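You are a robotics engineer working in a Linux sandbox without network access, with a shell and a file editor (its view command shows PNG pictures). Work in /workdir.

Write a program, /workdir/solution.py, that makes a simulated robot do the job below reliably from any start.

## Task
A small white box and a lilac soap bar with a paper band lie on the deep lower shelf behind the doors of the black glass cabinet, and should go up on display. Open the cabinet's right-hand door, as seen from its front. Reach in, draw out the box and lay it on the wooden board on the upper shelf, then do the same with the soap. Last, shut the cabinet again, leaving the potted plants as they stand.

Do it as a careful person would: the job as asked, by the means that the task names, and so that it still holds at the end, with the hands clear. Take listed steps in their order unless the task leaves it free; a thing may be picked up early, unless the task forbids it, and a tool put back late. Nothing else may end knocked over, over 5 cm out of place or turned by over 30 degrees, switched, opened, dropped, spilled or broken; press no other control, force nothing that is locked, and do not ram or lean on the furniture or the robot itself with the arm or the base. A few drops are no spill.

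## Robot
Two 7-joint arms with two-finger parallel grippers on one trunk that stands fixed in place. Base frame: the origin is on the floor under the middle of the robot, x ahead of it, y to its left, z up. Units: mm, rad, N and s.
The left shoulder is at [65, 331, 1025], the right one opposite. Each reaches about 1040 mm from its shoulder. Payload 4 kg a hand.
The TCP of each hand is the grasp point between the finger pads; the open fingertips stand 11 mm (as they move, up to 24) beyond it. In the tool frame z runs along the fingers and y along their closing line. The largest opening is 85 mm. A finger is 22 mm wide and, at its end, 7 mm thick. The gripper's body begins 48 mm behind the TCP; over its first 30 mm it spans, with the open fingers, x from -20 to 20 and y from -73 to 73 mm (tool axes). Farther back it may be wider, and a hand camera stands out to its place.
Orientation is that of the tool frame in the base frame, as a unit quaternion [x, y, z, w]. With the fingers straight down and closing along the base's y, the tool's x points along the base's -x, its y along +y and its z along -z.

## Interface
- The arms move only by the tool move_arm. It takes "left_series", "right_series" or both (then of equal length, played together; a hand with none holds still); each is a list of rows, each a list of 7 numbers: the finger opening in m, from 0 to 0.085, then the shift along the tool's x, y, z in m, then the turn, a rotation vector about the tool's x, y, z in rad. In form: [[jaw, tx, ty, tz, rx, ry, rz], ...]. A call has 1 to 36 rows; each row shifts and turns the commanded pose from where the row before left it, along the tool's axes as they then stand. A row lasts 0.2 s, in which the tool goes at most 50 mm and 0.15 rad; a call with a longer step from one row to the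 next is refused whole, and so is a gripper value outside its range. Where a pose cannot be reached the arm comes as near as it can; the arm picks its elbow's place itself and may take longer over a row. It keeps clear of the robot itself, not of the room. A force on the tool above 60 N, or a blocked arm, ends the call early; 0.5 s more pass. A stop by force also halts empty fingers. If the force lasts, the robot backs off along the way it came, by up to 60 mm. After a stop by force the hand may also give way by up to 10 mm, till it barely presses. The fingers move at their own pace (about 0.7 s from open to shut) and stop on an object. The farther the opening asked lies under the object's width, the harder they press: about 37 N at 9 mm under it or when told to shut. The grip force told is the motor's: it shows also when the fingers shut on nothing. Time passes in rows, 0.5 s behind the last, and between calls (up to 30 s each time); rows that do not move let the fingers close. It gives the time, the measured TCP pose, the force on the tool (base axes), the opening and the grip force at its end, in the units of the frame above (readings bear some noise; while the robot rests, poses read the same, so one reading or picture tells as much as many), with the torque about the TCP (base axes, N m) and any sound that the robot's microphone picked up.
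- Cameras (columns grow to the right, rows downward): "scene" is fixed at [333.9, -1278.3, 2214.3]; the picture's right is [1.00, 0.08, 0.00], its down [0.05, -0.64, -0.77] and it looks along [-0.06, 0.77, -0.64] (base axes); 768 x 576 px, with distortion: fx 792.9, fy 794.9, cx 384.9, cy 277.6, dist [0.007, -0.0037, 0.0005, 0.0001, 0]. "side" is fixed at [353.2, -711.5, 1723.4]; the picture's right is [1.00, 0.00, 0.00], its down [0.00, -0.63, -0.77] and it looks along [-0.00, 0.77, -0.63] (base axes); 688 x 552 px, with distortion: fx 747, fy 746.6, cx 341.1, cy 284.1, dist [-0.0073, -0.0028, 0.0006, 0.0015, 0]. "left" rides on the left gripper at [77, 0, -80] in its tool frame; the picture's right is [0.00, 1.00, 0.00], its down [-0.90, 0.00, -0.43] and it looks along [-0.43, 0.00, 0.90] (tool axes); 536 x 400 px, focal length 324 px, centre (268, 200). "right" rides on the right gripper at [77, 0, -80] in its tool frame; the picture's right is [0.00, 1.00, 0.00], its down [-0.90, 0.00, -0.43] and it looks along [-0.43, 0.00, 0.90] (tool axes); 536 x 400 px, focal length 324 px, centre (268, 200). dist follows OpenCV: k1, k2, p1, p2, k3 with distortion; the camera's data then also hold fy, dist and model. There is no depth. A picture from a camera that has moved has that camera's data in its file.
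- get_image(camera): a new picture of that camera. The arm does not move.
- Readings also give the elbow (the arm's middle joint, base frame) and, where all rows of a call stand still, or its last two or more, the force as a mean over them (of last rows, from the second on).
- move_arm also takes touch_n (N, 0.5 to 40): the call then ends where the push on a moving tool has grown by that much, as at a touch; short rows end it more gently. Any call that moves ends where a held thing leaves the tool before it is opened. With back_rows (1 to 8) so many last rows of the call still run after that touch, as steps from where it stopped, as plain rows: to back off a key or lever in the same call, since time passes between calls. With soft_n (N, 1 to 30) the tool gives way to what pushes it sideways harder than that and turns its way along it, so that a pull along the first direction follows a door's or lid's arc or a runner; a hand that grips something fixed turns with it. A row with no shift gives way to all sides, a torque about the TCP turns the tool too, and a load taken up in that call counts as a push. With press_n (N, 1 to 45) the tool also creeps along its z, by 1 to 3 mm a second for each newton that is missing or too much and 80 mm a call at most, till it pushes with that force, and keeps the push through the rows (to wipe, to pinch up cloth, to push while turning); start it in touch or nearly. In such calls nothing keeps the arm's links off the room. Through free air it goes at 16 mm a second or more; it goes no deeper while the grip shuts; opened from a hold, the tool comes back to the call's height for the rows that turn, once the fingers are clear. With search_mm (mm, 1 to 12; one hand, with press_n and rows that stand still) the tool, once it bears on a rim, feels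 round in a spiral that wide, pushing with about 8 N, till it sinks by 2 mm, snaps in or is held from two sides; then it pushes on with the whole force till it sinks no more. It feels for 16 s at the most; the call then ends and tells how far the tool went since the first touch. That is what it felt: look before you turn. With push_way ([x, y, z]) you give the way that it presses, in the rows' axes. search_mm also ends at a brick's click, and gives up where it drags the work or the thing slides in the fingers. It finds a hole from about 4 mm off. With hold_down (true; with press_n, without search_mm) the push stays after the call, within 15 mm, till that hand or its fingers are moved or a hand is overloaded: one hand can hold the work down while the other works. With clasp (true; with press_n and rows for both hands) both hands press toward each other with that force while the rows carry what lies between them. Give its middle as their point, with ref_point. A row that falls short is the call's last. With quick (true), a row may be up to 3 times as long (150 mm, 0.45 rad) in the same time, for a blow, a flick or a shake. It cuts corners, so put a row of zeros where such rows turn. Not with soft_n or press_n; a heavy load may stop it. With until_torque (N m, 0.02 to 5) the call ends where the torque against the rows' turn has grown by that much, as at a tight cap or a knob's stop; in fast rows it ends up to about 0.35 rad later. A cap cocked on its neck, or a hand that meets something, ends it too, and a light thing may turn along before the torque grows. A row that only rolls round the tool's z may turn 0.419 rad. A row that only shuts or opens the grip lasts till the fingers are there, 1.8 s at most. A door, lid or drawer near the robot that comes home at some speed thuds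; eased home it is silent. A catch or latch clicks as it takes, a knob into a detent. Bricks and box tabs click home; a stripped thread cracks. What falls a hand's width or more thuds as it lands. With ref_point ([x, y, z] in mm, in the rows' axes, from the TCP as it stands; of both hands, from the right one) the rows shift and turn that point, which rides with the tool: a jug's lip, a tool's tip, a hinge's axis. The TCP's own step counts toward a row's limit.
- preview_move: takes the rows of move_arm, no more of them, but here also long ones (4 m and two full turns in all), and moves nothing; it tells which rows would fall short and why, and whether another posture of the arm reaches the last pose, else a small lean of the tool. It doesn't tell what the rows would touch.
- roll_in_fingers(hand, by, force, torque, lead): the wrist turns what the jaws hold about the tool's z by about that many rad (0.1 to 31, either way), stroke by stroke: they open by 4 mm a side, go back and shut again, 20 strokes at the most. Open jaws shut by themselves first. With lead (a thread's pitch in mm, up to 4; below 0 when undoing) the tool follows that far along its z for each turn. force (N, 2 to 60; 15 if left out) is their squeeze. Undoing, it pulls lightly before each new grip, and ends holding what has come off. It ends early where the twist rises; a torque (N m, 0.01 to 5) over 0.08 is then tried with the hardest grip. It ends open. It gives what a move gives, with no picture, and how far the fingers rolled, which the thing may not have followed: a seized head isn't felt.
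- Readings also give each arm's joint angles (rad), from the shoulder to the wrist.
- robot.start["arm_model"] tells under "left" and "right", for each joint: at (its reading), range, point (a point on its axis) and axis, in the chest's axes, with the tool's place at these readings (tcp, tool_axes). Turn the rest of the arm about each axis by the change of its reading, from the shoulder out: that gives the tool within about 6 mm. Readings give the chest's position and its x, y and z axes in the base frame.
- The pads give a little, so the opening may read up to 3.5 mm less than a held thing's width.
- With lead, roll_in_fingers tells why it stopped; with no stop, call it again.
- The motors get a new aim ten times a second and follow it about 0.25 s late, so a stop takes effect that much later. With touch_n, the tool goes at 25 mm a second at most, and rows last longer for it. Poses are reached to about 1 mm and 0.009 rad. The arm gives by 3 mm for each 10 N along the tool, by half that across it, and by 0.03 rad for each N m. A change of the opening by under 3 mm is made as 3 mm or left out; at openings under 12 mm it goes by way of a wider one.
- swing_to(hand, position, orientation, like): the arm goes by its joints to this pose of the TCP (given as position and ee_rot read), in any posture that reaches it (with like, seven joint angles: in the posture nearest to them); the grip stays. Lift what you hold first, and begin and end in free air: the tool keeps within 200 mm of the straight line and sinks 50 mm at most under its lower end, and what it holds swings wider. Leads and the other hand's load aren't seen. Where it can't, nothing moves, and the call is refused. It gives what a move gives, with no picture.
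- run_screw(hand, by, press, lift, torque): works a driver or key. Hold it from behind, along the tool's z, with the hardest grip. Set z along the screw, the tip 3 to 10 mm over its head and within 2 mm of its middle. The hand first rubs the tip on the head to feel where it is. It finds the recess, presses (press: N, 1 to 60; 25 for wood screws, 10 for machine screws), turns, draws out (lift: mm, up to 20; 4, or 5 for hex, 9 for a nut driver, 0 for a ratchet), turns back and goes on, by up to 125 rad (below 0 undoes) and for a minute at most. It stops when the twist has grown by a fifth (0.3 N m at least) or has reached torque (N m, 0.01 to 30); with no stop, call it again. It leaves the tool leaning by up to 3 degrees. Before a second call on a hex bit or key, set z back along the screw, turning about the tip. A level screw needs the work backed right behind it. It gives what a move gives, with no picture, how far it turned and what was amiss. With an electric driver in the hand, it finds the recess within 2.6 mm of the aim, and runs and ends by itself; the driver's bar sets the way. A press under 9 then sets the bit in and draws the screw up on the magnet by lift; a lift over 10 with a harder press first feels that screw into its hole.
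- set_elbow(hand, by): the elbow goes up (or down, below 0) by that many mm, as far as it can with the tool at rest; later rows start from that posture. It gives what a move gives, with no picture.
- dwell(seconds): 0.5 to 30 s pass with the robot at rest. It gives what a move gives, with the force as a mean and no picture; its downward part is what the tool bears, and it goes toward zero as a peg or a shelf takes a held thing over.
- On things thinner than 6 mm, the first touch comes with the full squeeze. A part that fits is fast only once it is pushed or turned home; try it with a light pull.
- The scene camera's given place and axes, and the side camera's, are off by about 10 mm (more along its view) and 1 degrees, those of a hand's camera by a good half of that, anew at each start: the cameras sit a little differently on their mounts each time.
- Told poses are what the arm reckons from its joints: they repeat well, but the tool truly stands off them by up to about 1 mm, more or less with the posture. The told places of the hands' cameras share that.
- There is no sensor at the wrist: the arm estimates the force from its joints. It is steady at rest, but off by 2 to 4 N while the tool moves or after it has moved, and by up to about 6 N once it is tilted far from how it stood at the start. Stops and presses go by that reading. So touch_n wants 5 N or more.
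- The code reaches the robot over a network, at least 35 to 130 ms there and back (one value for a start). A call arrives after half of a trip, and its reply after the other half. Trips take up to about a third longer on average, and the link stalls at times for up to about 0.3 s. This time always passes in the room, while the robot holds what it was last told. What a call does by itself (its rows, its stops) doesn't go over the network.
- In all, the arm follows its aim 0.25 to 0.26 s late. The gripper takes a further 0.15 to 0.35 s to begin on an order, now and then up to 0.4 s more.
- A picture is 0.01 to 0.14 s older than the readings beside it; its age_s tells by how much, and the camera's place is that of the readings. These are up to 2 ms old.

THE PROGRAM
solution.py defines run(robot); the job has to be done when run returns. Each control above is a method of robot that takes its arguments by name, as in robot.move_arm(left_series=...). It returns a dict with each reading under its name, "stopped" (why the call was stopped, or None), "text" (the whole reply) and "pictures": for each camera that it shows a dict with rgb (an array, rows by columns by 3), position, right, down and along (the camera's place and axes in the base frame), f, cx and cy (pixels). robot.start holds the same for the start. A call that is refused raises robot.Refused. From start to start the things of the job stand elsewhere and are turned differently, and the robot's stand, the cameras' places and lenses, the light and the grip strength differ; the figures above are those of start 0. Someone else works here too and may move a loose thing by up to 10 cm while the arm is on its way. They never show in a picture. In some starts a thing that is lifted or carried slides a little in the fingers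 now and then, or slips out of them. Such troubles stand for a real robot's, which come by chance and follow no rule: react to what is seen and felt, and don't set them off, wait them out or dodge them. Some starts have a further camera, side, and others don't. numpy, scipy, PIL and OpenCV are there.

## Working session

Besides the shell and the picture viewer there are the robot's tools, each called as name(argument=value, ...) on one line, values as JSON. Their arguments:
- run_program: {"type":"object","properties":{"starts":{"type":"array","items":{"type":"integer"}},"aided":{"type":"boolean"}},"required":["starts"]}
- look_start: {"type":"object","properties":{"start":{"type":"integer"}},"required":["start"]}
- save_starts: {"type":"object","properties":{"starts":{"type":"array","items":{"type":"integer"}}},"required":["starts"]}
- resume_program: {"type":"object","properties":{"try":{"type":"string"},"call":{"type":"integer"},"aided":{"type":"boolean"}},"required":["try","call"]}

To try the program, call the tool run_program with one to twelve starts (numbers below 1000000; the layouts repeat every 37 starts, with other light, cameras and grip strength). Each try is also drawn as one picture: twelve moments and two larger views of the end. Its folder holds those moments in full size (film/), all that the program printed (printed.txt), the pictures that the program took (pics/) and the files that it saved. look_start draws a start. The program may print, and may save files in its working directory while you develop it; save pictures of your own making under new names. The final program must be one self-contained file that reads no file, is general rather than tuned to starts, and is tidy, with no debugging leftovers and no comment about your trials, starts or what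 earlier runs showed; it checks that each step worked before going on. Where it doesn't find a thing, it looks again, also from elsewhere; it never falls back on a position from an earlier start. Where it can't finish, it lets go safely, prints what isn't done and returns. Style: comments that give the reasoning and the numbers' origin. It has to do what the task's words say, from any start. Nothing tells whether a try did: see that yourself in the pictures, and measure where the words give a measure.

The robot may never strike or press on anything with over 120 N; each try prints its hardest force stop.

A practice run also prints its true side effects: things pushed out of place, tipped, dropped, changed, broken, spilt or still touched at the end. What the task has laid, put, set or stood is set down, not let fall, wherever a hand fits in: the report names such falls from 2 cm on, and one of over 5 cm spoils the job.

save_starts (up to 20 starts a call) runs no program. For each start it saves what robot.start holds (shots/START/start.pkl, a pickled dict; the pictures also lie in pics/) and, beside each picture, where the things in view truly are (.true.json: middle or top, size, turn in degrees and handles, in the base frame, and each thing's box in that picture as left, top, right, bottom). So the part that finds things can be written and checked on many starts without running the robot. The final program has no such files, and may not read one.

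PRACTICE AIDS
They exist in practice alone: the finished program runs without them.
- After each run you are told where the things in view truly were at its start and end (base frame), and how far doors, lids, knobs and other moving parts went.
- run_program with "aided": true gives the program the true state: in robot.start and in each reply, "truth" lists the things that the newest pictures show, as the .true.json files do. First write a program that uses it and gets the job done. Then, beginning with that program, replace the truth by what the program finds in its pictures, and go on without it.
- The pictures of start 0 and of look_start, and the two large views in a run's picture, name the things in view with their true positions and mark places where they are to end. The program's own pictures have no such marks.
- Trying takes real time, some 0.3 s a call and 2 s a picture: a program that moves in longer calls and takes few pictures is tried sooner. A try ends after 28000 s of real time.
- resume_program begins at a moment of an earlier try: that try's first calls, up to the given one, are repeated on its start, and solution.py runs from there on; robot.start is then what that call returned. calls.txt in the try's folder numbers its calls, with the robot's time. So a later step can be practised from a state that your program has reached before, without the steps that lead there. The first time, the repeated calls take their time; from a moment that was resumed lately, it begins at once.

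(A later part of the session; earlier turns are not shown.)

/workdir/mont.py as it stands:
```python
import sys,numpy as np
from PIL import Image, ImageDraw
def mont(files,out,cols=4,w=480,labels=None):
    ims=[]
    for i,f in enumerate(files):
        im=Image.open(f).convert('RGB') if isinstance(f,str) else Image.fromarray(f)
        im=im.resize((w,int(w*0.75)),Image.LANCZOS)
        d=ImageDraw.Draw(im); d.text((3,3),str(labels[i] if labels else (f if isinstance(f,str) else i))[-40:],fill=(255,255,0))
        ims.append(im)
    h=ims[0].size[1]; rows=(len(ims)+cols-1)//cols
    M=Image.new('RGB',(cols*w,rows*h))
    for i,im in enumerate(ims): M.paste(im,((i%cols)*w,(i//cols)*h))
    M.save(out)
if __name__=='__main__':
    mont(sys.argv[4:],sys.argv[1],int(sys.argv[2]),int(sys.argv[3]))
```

View /workdir/tmp/m1.png

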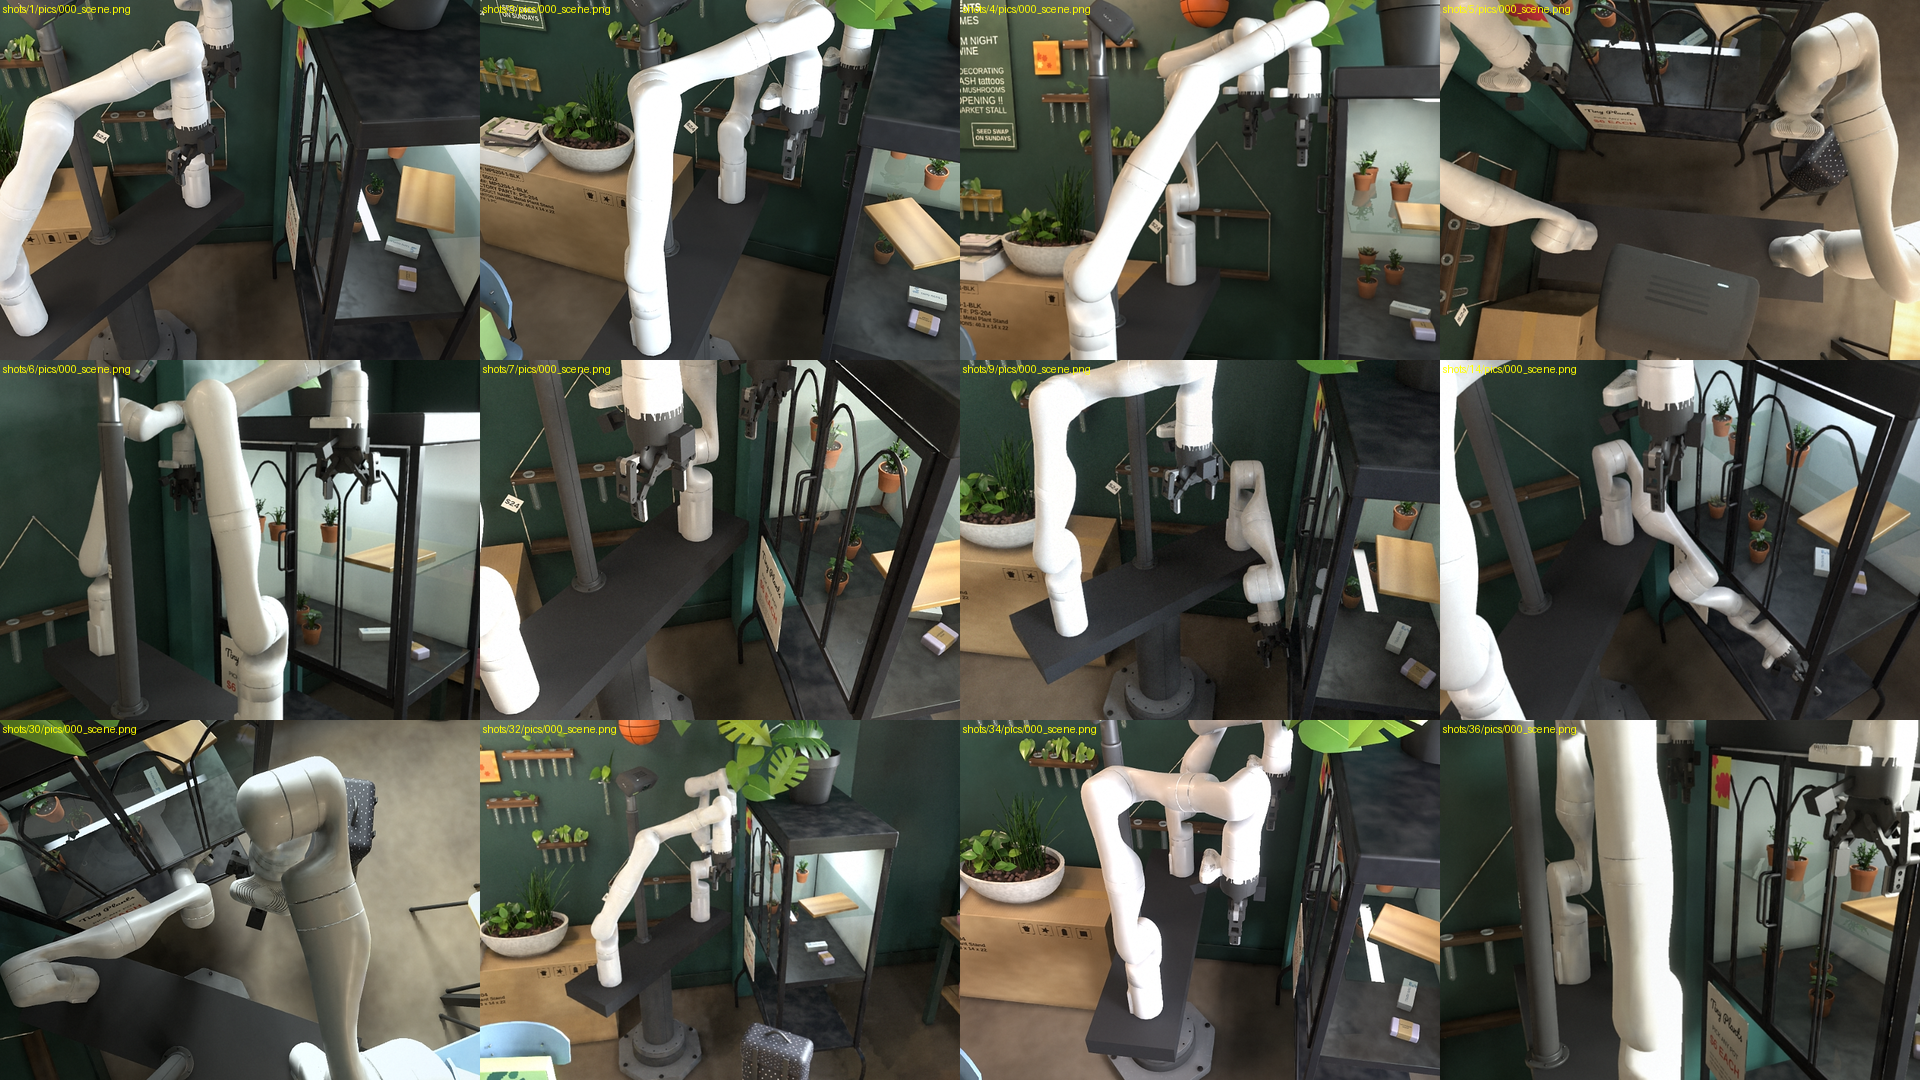

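View /workdir/tmp/m2.png

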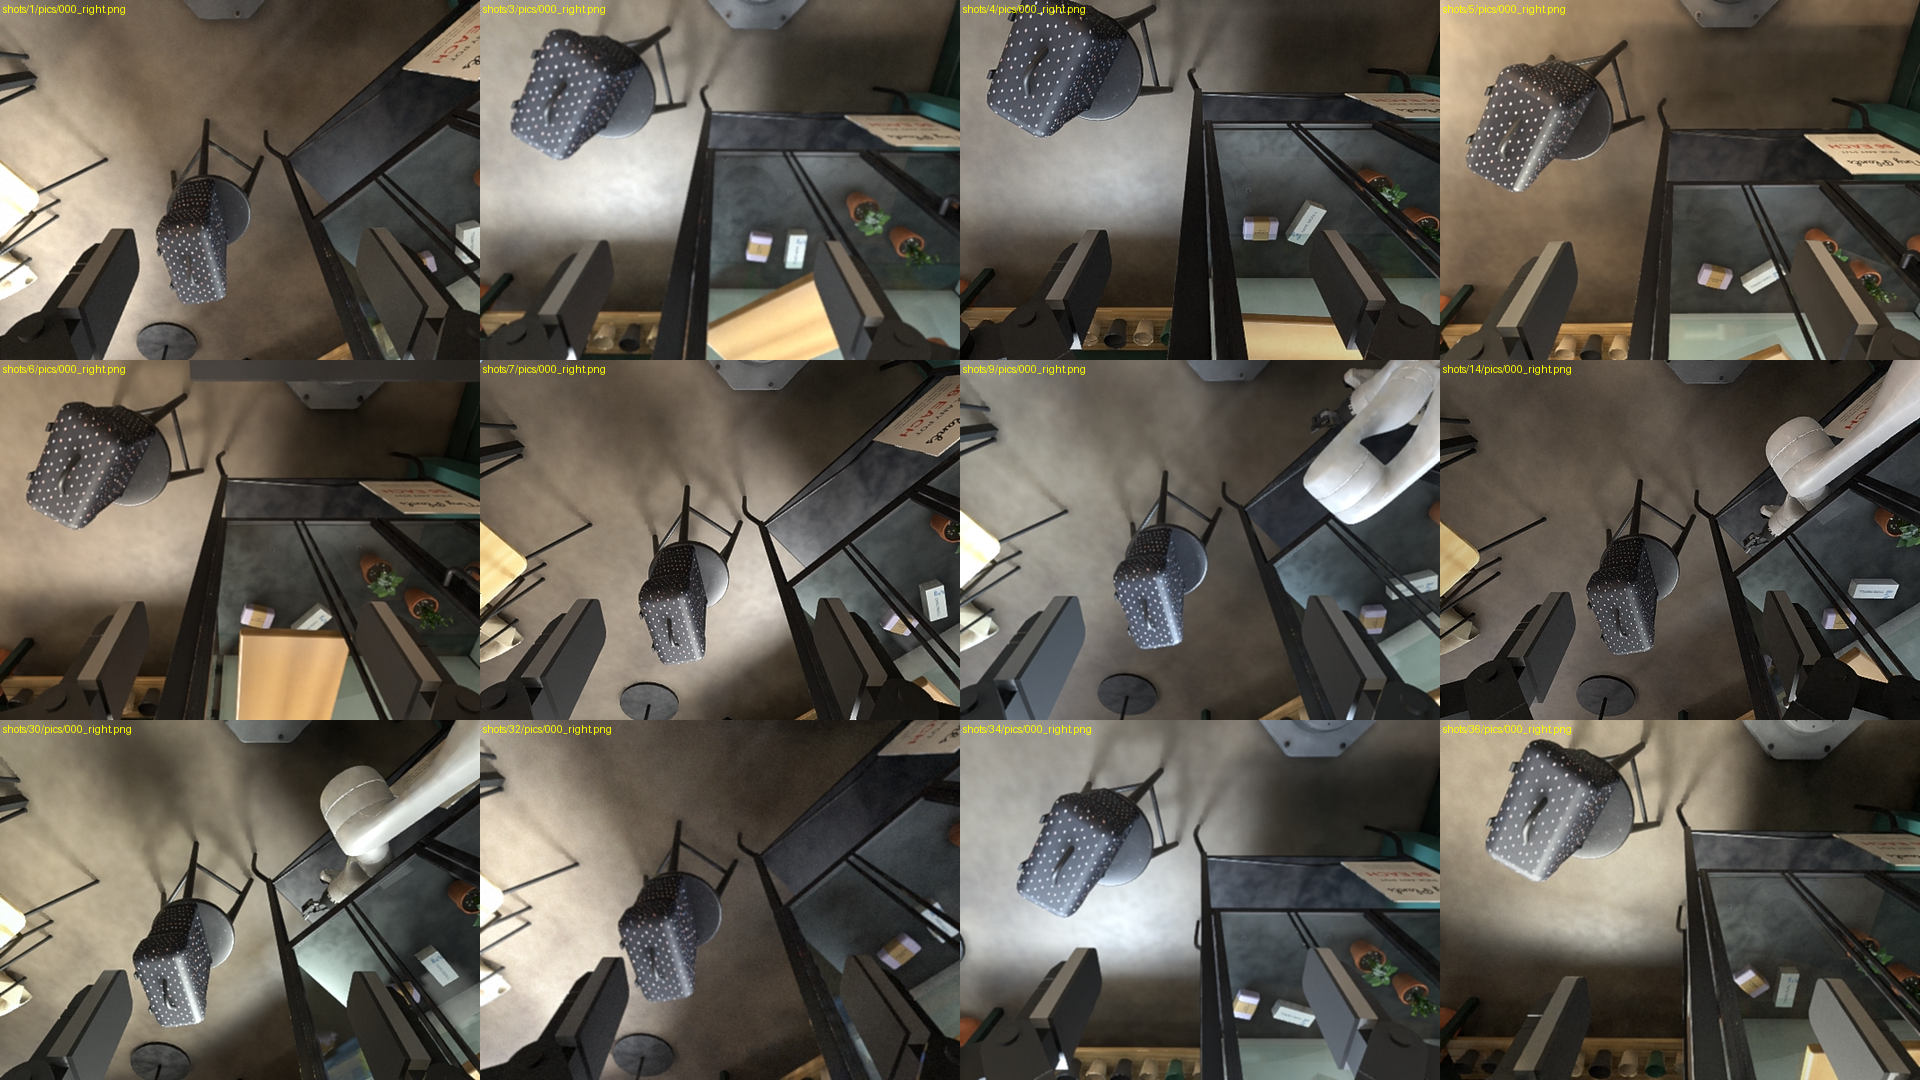

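```bash
cd /workdir; python3 mont.py tmp/m1.png 3 640 shots/{6,36,14}/pics/000_scene.png shots/{36,2,33}/pics/000_side.png
```

```text
(no output)
```

View /workdir/tmp/m1.png

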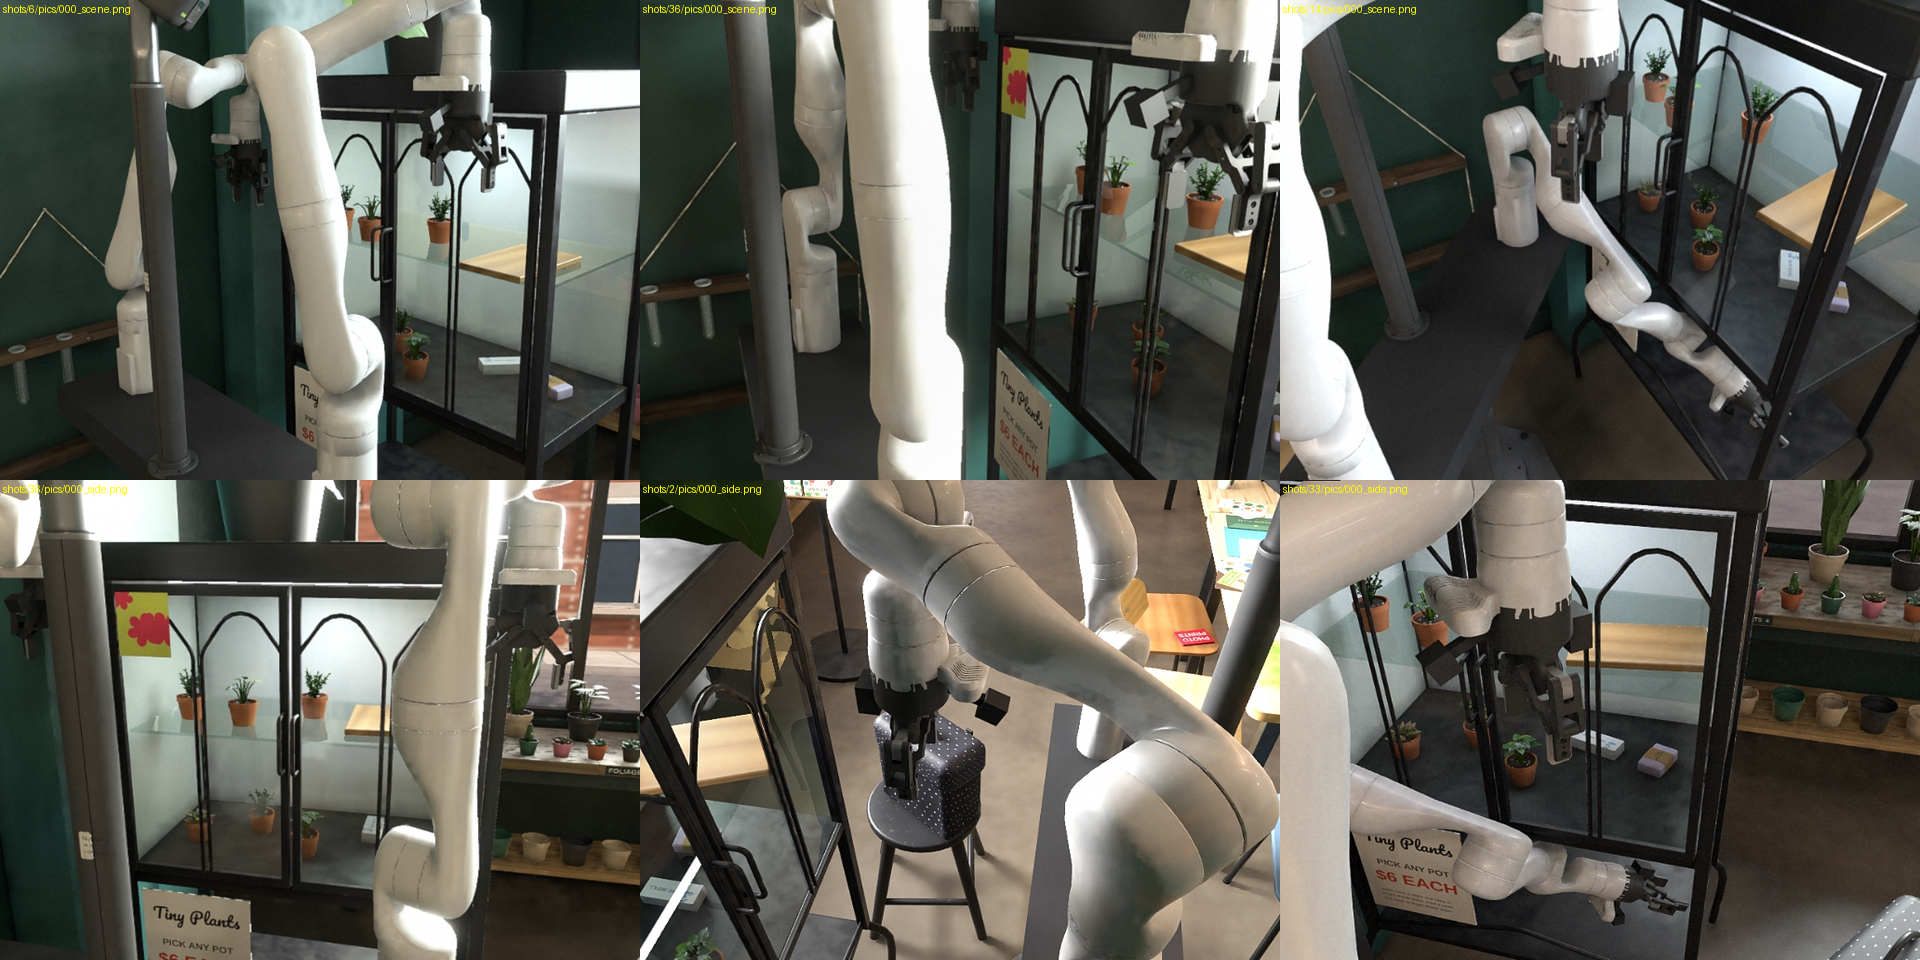

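```bash
cd /workdir; cat > kin0.py <<'E'
import numpy as np,pickle
from scipy.spatial.transform import Rotation as Ro
np.set_printoptions(precision=2,suppress=True,linewidth=160)
def home(m):
    # undo readings -> zero configuration
    P=np.array(m['point'],float);A=np.array(m['axis'],float);A/=np.linalg.norm(A,axis=1)[:,None]
    t=np.array(m['tcp']);R=np.array(m['tool_axes']).T
    for i in range(7):
        Ri=Ro.from_rotvec(-A[i]*m['at'][i]).as_matrix()
        P[i+1:]=(P[i+1:]-P[i])@Ri.T+P[i];A[i+1:]=A[i+1:]@Ri.T;t=Ri@(t-P[i])+P[i];R=Ri@R
    return P,A,t,R
for s in (0,9,14):
    st=pickle.load(open(f'shots/{s}/start.pkl','rb'))
    for h in ('left','right'):
        P,A,t,R=home(st['arm_model'][h]);print(s,h,st[h+'_joint angles'],st[h+'_ee_rot'])
        if s==0 or h=='left': print(np.c_[P,A]);print(t);print(R.ravel())
for s in range(37):
    st=pickle.load(open(f'shots/{s}/start.pkl','rb'))
    print(s,np.array(st['left_joint angles']),np.array(st['right_joint angles']),st['pictures']['right']['f'],st['pictures']['left']['f'],st['pictures']['right']['rgb'].shape[:2], 'dist' in st['pictures']['right'])
E
python3 kin0.py
```

```text
0 left [1.351, 0.265, 1.85, 1.309, -0.269, 1.895, -2.721] [0.0, 1.0, 0.0, 0.001]
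[[  60.    330.   -128.4     0.      0.     -1.  ]
 [  59.96  335.34    0.     -0.      1.      0.  ]
 [  59.98  341.7   210.35    0.     -0.      1.  ]
 [  60.    335.29  420.8     0.      1.     -0.  ]
 [  60.1   328.93  629.27    0.     -0.      1.  ]
 [  60.07  328.75  735.17    0.      1.     -0.  ]
 [  60.06  328.52  902.57    0.      0.      1.  ]]
[  60.02  328.51 1044.67]
[-1. -0.  0.  0. -1.  0.  0.  0.  1.]
0 right [0.508, 0.019, 0.0, 1.286, 0.0, 1.836, 2.635] [0.0, 1.0, 0.0, 0.0]
[[  60.   -330.   -128.4     0.      0.      1.  ]
 [  59.99 -335.37    0.      0.      1.      0.  ]
 [  60.02 -341.77  210.34    0.     -0.     -1.  ]
 [  59.99 -335.32  420.78    0.      1.      0.  ]
 [  59.95 -329.    629.23    0.     -0.     -1.  ]
 [  59.97 -328.86  735.14    0.      1.     -0.  ]
 [  59.96 -328.65  902.64    0.     -0.     -1.  ]]
[  59.95 -328.63 1044.64]
[-1.  0. -0. -0. -1.  0. -0.  0.  1.]
9 left [0.599, 1.859, 0.246, 2.213, 0.014, -1.395, 2.41] [0.0, 0.969, -0.062, 0.241]
[[  60.    330.   -128.4     0.      0.     -1.  ]
 [  60.    335.33    0.     -0.      1.      0.  ]
 [  60.02  341.77  210.34   -0.      0.      1.  ]
 [  60.03  335.42  420.76   -0.      1.     -0.  ]
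 [  60.05  329.01  629.11    0.      0.      1.  ]
 [  60.08  328.88  735.09   -0.      1.     -0.  ]
 [  60.13  328.63  902.58    0.     -0.      1.  ]]
[  60.15  328.63 1044.59]
[-1.  0.  0. -0. -1. -0.  0. -0.  1.]
9 right [0.572, 0.188, -0.073, 0.998, 0.014, 1.957, 2.503] [0.0, 1.0, 0.0, 0.0]
14 left [0.702, 1.95, 0.731, 1.237, -0.173, -0.819, 2.04] [0.0, 0.878, -0.119, 0.464]
[[  60.    330.   -128.4     0.      0.     -1.  ]
 [  60.03  335.39    0.     -0.      1.      0.  ]
 [  60.05  341.73  210.36   -0.     -0.      1.  ]
 [  60.01  335.38  420.76    0.      1.     -0.  ]
 [  60.08  328.96  629.25    0.      0.      1.  ]
 [  60.02  328.83  735.11    0.      1.     -0.  ]
 [  60.14  328.68  902.57    0.      0.      1.  ]]
[  60.15  328.77 1044.64]
[-1. -0.  0.  0. -1.  0.  0.  0.  1.]
14 right [0.56, 0.18, -0.075, 0.995, 0.014, 1.967, 2.513] [0.0, 1.0, 0.0, 0.0]
0 [ 1.35  0.27  1.85  1.31 -0.27  1.9  -2.72] [0.51 0.02 0.   1.29 0.   1.84 2.63] 323.9 323.9 (400, 536) False
1 [ 0.95 -0.36  0.38  1.42  0.15  2.05  2.62] [ 0.85  0.53 -0.09  0.58  0.05  2.03  2.23] 323.9 323.9 (400, 536) False
2 [ 1.78 -0.27  0.96  1.41  0.23  1.88  2.38] [ 0.69  0.26 -0.02  0.99  0.    1.89  2.43] 323.9 323.9 (400, 536) False
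3 [ 0.03  0.23 -0.47  1.07  0.1   1.87  2.68] [ 0.48  0.13 -0.11  1.06  0.02  1.96  2.56] 323.9 323.9 (400, 536) False
4 [ 1.12 -0.13  0.58  1.41  0.08  1.84  2.62] [ 0.67  0.56  0.03  0.52 -0.02  2.05  2.49] 323.9 323.9 (400, 536) False
5 [ 1.97 -0.5   1.17  1.31  0.51  1.99  2.51] [ 0.6  -0.01  0.11  1.31  0.    1.84  2.65] 323.9 323.9 (400, 536) False
6 [-1.91 -0.37 -1.35  1.57 -0.36  1.65 -2.6 ] [-1.27 -0.23 -0.71  1.31 -0.17  2.   -2.64] 323.9 323.9 (400, 536) False
7 [ 0.63 -0.02  0.14  1.32  0.    1.84  2.66] [ 0.48  0.09 -0.08  1.11  0.01  1.94  2.58] 323.9 323.9 (400, 536) False
8 [-1.17  0.36 -1.85  1.31  0.36  1.91  2.57] [ 0.7   0.28 -0.03  0.96  0.01  1.89  2.42] 323.9 323.9 (400, 536) False
9 [ 0.6   1.86  0.25  2.21  0.01 -1.4   2.41] [ 0.57  0.19 -0.07  1.    0.01  1.96  2.5 ] 323.9 323.9 (400, 536) False
10 [ 0.62  0.21 -0.06  1.07  0.01  1.87  2.47] [ 1.71 -0.13  1.07  1.27  0.12  1.93  2.54] 323.9 323.9 (400, 536) False
11 [ 1.31  0.31  1.89  1.31 -0.32  1.92 -2.65] [ 1.87 -0.2   1.13  1.36  0.19  1.85  2.44] 323.9 323.9 (400, 536) False
12 [ 0.58  0.14 -0.03  1.15  0.01  1.85  2.53] [ 1.75 -0.18  1.04  1.3   0.16  1.93  2.49] 323.9 323.9 (400, 536) False
13 [ 0.37  0.34 -0.2   0.9   0.07  1.91  2.61] [ 1.88 -0.21  1.1   1.3   0.2   1.93  2.44] 323.9 323.9 (400, 536) False
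14 [ 0.7   1.95  0.73  1.24 -0.17 -0.82  2.04] [ 0.56  0.18 -0.07  0.99  0.01  1.97  2.51] 323.9 323.9 (400, 536) False
15 [ 0.69  0.28 -0.04  0.97  0.01  1.89  2.42] [ 0.59 -0.01  0.11  1.32  0.    1.84  2.66] 323.9 323.9 (400, 536) False
16 [-0.26 -0.03  0.09  1.33  0.    1.84 -2.8 ] [ 0.91  0.52  0.09  0.59 -0.05  2.03  2.28] 323.9 323.9 (400, 536) False
17 [ 0.56  0.14 -0.06  1.15  0.01  1.85  2.53] [ 0.52  0.1  -0.07  1.19  0.01  1.84  2.56] 323.9 323.9 (400, 536) False
18 [ 1.9  -0.42  1.24  1.31  0.43  1.94  2.62] [ 0.54  0.12 -0.06  1.18  0.01  1.85  2.55] 323.9 323.9 (400, 536) False
19 [ 0.63  1.87  0.27  2.22  0.01 -1.4   2.36] [ 0.62  0.18 -0.04  1.1   0.01  1.86  2.49] 323.9 323.9 (400, 536) False
20 [ 1.04  2.14  0.8   1.64 -0.37 -1.07  1.74] [ 0.61  0.16 -0.02  1.13  0.    1.85  2.52] 323.9 323.9 (400, 536) False
21 [-1.25  0.4  -1.74  1.57  0.39  1.64  2.67] [ 0.51  0.07 -0.02  1.15  0.    1.93  2.61] 323.9 323.9 (400, 536) False
22 [0.48 0.01 0.01 1.18 0.   1.95 2.66] [ 0.55  0.1  -0.03  1.19  0.    1.84  2.56] 323.9 323.9 (400, 536) False
23 [-0.86 -0.23 -0.36  1.37 -0.09  1.98 -2.67] [ 0.9   0.46  0.13  0.69 -0.07  1.99  2.33] 323.9 323.9 (400, 536) False
24 [-1.08  0.26 -1.62  1.57  0.26  1.58  2.6 ] [ 0.62  0.21 -0.06  1.06  0.01  1.87  2.46] 323.9 323.9 (400, 536) False
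25 [-1.75 -0.53 -1.2   1.57 -0.5   1.75 -2.64] [ 0.64  0.21 -0.04  1.06  0.01  1.87  2.47] 323.9 323.9 (400, 536) False
26 [ 0.64  2.03  0.25  1.88 -0.28 -1.65  2.4 ] [ 0.46  0.14 -0.16  1.07  0.02  1.93  2.54] 323.9 323.9 (400, 536) False
27 [ 0.88 -0.1   0.71  1.37  0.07  1.84  2.99] [ 0.76  0.3   0.05  0.95 -0.02  1.9   2.42] 323.9 323.9 (400, 536) False
28 [ 0.47  2.    0.15  1.88 -0.16 -1.7   2.6 ] [ 0.61  0.15 -0.01  1.15  0.    1.85  2.53] 323.9 323.9 (400, 536) False
29 [ 0.72  1.96  0.76  1.24 -0.18 -0.81  2.01] [0.61 0.14 0.   1.16 0.   1.85 2.54] 323.9 323.9 (400, 536) False
30 [ 0.72  1.97  0.77  1.24 -0.18 -0.81  1.99] [ 0.64  0.2  -0.03  1.07  0.01  1.86  2.48] 323.9 323.9 (400, 536) False
31 [ 0.69  0.26 -0.01  1.    0.    1.88  2.44] [ 1.49 -0.21  0.81  1.42  0.16  1.86  2.5 ] 323.9 323.9 (400, 536) False
32 [ 0.68 -0.09  0.24  1.28  0.02  1.95  2.72] [ 0.58  0.51 -0.11  0.62  0.06  2.02  2.5 ] 323.9 323.9 (400, 536) False
33 [ 0.73  1.97  0.78  1.24 -0.18 -0.81  1.99] [ 0.63  0.19 -0.03  1.09  0.01  1.86  2.49] 323.9 323.9 (400, 536) False
34 [ 0.84  0.43  0.05  0.75 -0.02  1.96  2.33] [-0.44 -0.06 -0.01  1.36 -0.    1.84 -2.72] 323.9 323.9 (400, 536) False
35 [ 0.7   0.27 -0.01  0.98  0.    1.89  2.43] [ 1.94 -0.42  1.15  1.35  0.41  1.94  2.48] 323.9 323.9 (400, 536) False
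36 [ 1.35  0.27  1.85  1.31 -0.27  1.9  -2.72] [-0.44 -0.06 -0.01  1.36  0.    1.84 -2.71] 323.9 323.9 (400, 536) False
```

```bash
cd /workdir; cat > kin.py <<'E'
import numpy as np
from scipy.spatial.transform import Rotation as Ro
class Arm:
    def __init__(s,start,hand):
        m=start['arm_model'][hand]; s.hand=hand
        P=np.array(m['point'],float);A=np.array(m['axis'],float);A/=np.linalg.norm(A,axis=1)[:,None]
        t=np.array(m['tcp'],float);R=np.array(m['tool_axes'],float).T
        for i in range(7):
            Ri=Ro.from_rotvec(-A[i]*m['at'][i]).as_matrix()
            P[i+1:]=(P[i+1:]-P[i])@Ri.T+P[i];A[i+1:]=A[i+1:]@Ri.T;t=Ri@(t-P[i])+P[i];R=Ri@R
        c=np.array(start['chest position'],float)
        s.P=P+c;s.A=A;s.t=t+c;s.R=Ro.from_matrix(R).as_matrix();s.lim=np.array(m['range'])
    def fk(s,q):
        R=np.eye(3);p=np.zeros(3);Ps=[];As=[]
        for i in range(7):
            Ps.append(R@s.P[i]+p);As.append(R@s.A[i])
            Ri=Ro.from_rotvec(s.A[i]*q[i]).as_matrix()
            p=p+R@(s.P[i]-Ri@s.P[i]);R=R@Ri
        return R@s.t+p,R@s.R,np.array(Ps),np.array(As)
    def jac(s,q):
        t,R,P,A=s.fk(q)
        return t,R,np.r_[np.cross(A,t-P).T,A.T]
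    def ik(s,p,R,q0,it=100):
        q=np.array(q0,float)
        for _ in range(it):
            t,Rc,J=s.jac(q);J[3:]*=300
            e=np.r_[p-t,300*Ro.from_matrix(R@Rc.T).as_rotvec()]
            if np.linalg.norm(e)<.01:break
            d=J.T@np.linalg.solve(J@J.T+25*np.eye(6),e)
            d*=min(1,.3/np.abs(d).max());q=np.clip(q+d,s.lim[:,0]+.02,s.lim[:,1]-.02)
        return q,np.linalg.norm(e)
def frame(z,x):
    z=np.array(z,float);z/=np.linalg.norm(z);x=np.array(x,float);x-=z*(x@z);x/=np.linalg.norm(x)
    return np.c_[x,np.cross(z,x),z]
E
cat > solution.py <<'E'
import os,sys,time
import numpy as np
def run(robot):
    print(os.getcwd(),os.listdir('.'),sys.version,os.cpu_count())
    try: print(os.listdir('/workdir'))
    except Exception as e: print(e)
    print([a for a in dir(robot) if not a.startswith('_')])
    print(robot.start.keys())
    r=robot.move_arm(right_series=[[0.085,0.02,0,0,0,0,0]]*3)
    print(r['text']); print(r.keys(), r['pictures'].keys())
    print(robot.preview_move(right_series=[[0.085,0.0,0,0,0,-1.0,0]])['text'])
    r=robot.get_image(camera='right'); print(r['text'],r.keys())
    r=robot.set_elbow(hand='right',by=-30); print(r['text'])
    t=time.process_time(); a=np.random.rand(2000,60,3)
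    for i in range(100): b=np.linalg.norm(a-1,axis=2).min()
    print(time.process_time()-t)
E
python3 -c "
import numpy as np,time,scipy,cv2
print(np.__version__,scipy.__version__,cv2.__version__)
t=time.process_time(); a=np.random.rand(2000,60,3)
for i in range(100): b=np.linalg.norm(a-1,axis=2).min()
print(time.process_time()-t)"
```

```text
2.3.5 1.16.1 4.12.0
0.36418473100000004
```

run_program(starts=[10], aided=true)

```text
start 10: the program ran to its end; ended at 3 s after 4 calls; force stops 0; side effects: none; picture: runs/003_start10/film.png
truly, at the start (base frame, mm): glass plant cabinet near door middle [579.0, -98.0, 1047.0], turned to 0.0 degrees (shut 0.0, open 105.0); tape refill box middle [842.0, -50.0, 756.0], turned 0.0 degrees; serving board middle [818.0, -109.0, 1056.0], turned 16.0 degrees; lavender soap middle [809.0, -135.0, 756.0], turned -150.0 degrees; glass plant cabinet far door middle [579.0, 238.0, 1047.0], turned to 0.0 degrees (shut 0.0, open 105.0); tiny pilea middle [692.0, 206.0, 1100.0], turned -45.0 degrees; tiny fern middle [787.0, 80.0, 1105.0], turned -43.0 degrees
truly, at the end (base frame, mm): glass plant cabinet near door middle [579.0, -98.0, 1047.0], turned to 0.0 degrees (shut 0.0, open 105.0); tape refill box middle [842.0, -50.0, 756.0], turned 0.0 degrees; serving board middle [818.0, -109.0, 1056.0], turned 16.0 degrees; lavender soap middle [809.0, -135.0, 756.0], turned -150.0 degrees; glass plant cabinet far door middle [579.0, 238.0, 1047.0], turned to 0.0 degrees (shut 0.0, open 105.0); tiny pilea middle [692.0, 206.0, 1100.0], turned -45.0 degrees; tiny fern middle [787.0, 80.0, 1105.0], turned -43.0 degrees
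truly, parts that move: glass plant cabinet near door turns from 0 (shut) to 105 (open) degrees: 0 at the start, 0 to 0 on the way, 0 at the end; glass plant cabinet far door turns from 0 (shut) to 105 (open) degrees: 0 at the start, 0 to 0 on the way, 0 at the end
:43) [GCC 15.3.0] 2
['tab.txt', 'kin0.py', 'shots', 'solution.py', 'kin.py', 'tmp', 'mont.py', 'tab.py', 'pics', 'start0', 'runs']
['Refused', 'start']
dict_keys(['stopped', 'text', 't', 'left_position', 'left_ee_rot', 'left_ft_force', 'left_ft_torque', 'left_width', 'left_grasp_force', 'left_joint angles', 'left_elbow', 'right_position', 'right_ee_rot', 'right_ft_force', 'right_ft_torque', 'right_width', 'right_grasp_force', 'right_joint angles', 'right_elbow', 'chest position', 'chest axes', 'truth', 'pictures', 'arm_model'])
t: 1.2
left_position: [364.8, 91.2, 1218.7]
left_ee_rot: [0.0, 1.0, 0.0, 0.0]
left_ft_force: [0.0, -0.2, 0.3]
left_ft_torque: [-0.03, 0.01, 0.0]
left_width: 85.2
left_grasp_force: 0.0
left_joint angles: [0.62, 0.209, -0.058, 1.066, 0.012, 1.868, 2.47]
left_elbow: [134.0, 284.1, 1436.1]
right_position: [254.9, -206.2, 1244.2]
right_ee_rot: [0.0, 1.0, 0.001, 0.002]
right_ft_force: [-1.3, -1.2, -1.0]
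right_ft_torque: [0.25, -0.14, 0.07]
right_width: 85.2
right_grasp_force: 0.0
right_joint angles: [1.672, -0.269, 0.721, 1.374, 0.194, 1.963, 2.246]
right_elbow: [77.9, -436.8, 1432.2]
right joints allow a turn about the tool's z of: [5.585, -1.047]
chest position: [0.1, 0.0, 1024.9]
chest axes: [[1.0, 0.0, 0.0], [0.0, 1.0, 0.0], [0.0, 0.0, 1.0]]
dict_keys(['stopped', 'text', 't', 'left_position', 'left_ee_rot', 'left_ft_force', 'left_ft_torque', 'left_width', 'left_grasp_force', 'left_joint angles', 'left_elbow', 'right_position', 'right_ee_rot', 'right_ft_force', 'right_ft_torque', 'right_width', 'right_grasp_force', 'right_joint angles', 'right_elbow', "right joints allow a turn about the tool's z of", 'chest position', 'chest axes', 'truth', 'pictures']) dict_keys([])
every row is in reach
taken dict_keys(['stopped', 'text', 'taken', 'truth', 'pictures'])
t: 3.1
left_position: [364.7, 91.3, 1218.8]
left_ee_rot: [0.0, 1.0, 0.0, 0.0]
left_ft_force: [0.1, -0.3, 0.3]
left_ft_torque: [-0.02, 0.02, 0.01]
left_width: 85.2
left_grasp_force: 0.1
left_joint angles: [0.621, 0.209, -0.058, 1.066, 0.012, 1.866, 2.47]
left_elbow: [134.1, 283.9, 1437.0]
right_position: [255.3, -206.0, 1244.0]
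right_ee_rot: [0.0, 1.0, 0.0, 0.0]
right_ft_force: [-0.8, -0.8, -1.2]
right_ft_torque: [0.12, -0.14, 0.05]
right_width: 85.2
right_grasp_force: 0.0
right_joint angles: [2.093, -0.405, 0.833, 1.374, 0.33, 2.025, 1.99]
right_elbow: [147.0, -466.1, 1414.1]
chest position: [0.1, 0.0, 1024.9]
chest axes: [[1.0, 0.0, 0.0], [0.0, 1.0, 0.0], [0.0, 0.0, 1.0]]
0.36187243
```

```bash
cd /workdir; cat > viz.py <<'E'
import numpy as np,cv2,pickle,json,glob
from PIL import Image
from kin import *
def load(s): return pickle.load(open(f'shots/{s}/start.pkl','rb'))
def truth(s):
    T={}
    for f in glob.glob(f'shots/{s}/pics/*.true.json'):
        for t in json.load(open(f))['things']: T[(t['name'],tuple(t['centre']))]=t
    return list(T.values())
def cabpose(things):
    d=[t for t in things if 'near door' in t['name']][0]
    p=np.array(d['pivot'][:2]);c=np.array(d['centre'][:2])
    a=np.arctan2(*(c-p)[::-1])-np.arctan2(168,6)-np.radians(d['now'])
    a=np.radians(np.round(np.degrees(a)/15)*15)
    return np.array([p[0],p[1],a])
def c2b(cab,X):
    X=np.asarray(X,float);c,s=np.cos(cab[2]),np.sin(cab[2])
    return X@np.array([[c,s,0],[-s,c,0],[0,0,1]])+[cab[0],cab[1],0]
def b2c(cab,X):
    X=np.asarray(X,float)-[cab[0],cab[1],0];c,s=np.cos(cab[2]),np.sin(cab[2])
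    return X@np.array([[c,-s,0],[s,c,0],[0,0,1]])
def proj(p,X):
    d=np.asarray(X,float)-p['position'];z=d@p['along'];x=d@p['right']/z;y=d@p['down']/z
    if 'dist' in p:
        k1,k2,p1,p2,k3=p['dist'];r=x*x+y*y;g=1+k1*r+k2*r*r
        x,y=x*g+2*p1*x*y+p2*(r+2*x*x),y*g+p1*(r+2*y*y)+2*p2*x*y
    return np.stack([p['cx']+p['f']*x,p['cy']+p.get('fy',p['f'])*y],-1),z
def canvas(p,k=2): return cv2.resize(np.ascontiguousarray(p['rgb']),None,fx=k,fy=k,interpolation=cv2.INTER_CUBIC)
def line(im,p,a,b,col=(255,0,0),k=2):
    X=np.linspace(a,b,30);uv,z=proj(p,X);uv=uv[z>30]*k
    if len(uv)>1: cv2.polylines(im,[np.round((np.clip(uv,-5000,5000)-.5)*16).astype(np.int32)],False,col,1,cv2.LINE_AA,4)
def boxedges(lo,hi):
    E=[]
    for ax in range(3):
        o=[i for i in range(3) if i!=ax]
        for a in (lo,hi):
            for b in (lo,hi):
                p=np.array(lo,float);p[o[0]]=a[o[0]];p[o[1]]=b[o[1]];q=p.copy();q[ax]=hi[ax];E.append((p,q))
    return E
E
cat > v1.py <<'E'
from viz import *
import sys
tiles=[]
for s,c in ((4,'scene'),(36,'side'),(7,'scene'),(21,'scene')):
    st=load(s);p=st['pictures'][c];cab=cabpose(truth(s));im=canvas(p,2)
    im=(255*(im/255.)**.6).astype(np.uint8)
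    for lo,hi,col in (((0,0,743),(12,336,1351),(255,0,0)),((0,-28,715),(420,700,1423),(0,255,0)),((30,0,1049),(400,672,1049),(0,255,255)),((-30,324,1000),(-30,324,1116),(255,255,0))):
        for a,b in boxedges(lo,hi): line(im,p,c2b(cab,a),c2b(cab,b),col)
    tiles.append(im)
from mont import mont
mont(tiles,'tmp/m1.png',2,960)
E
python3 v1.py
```

```text
(no output)
```

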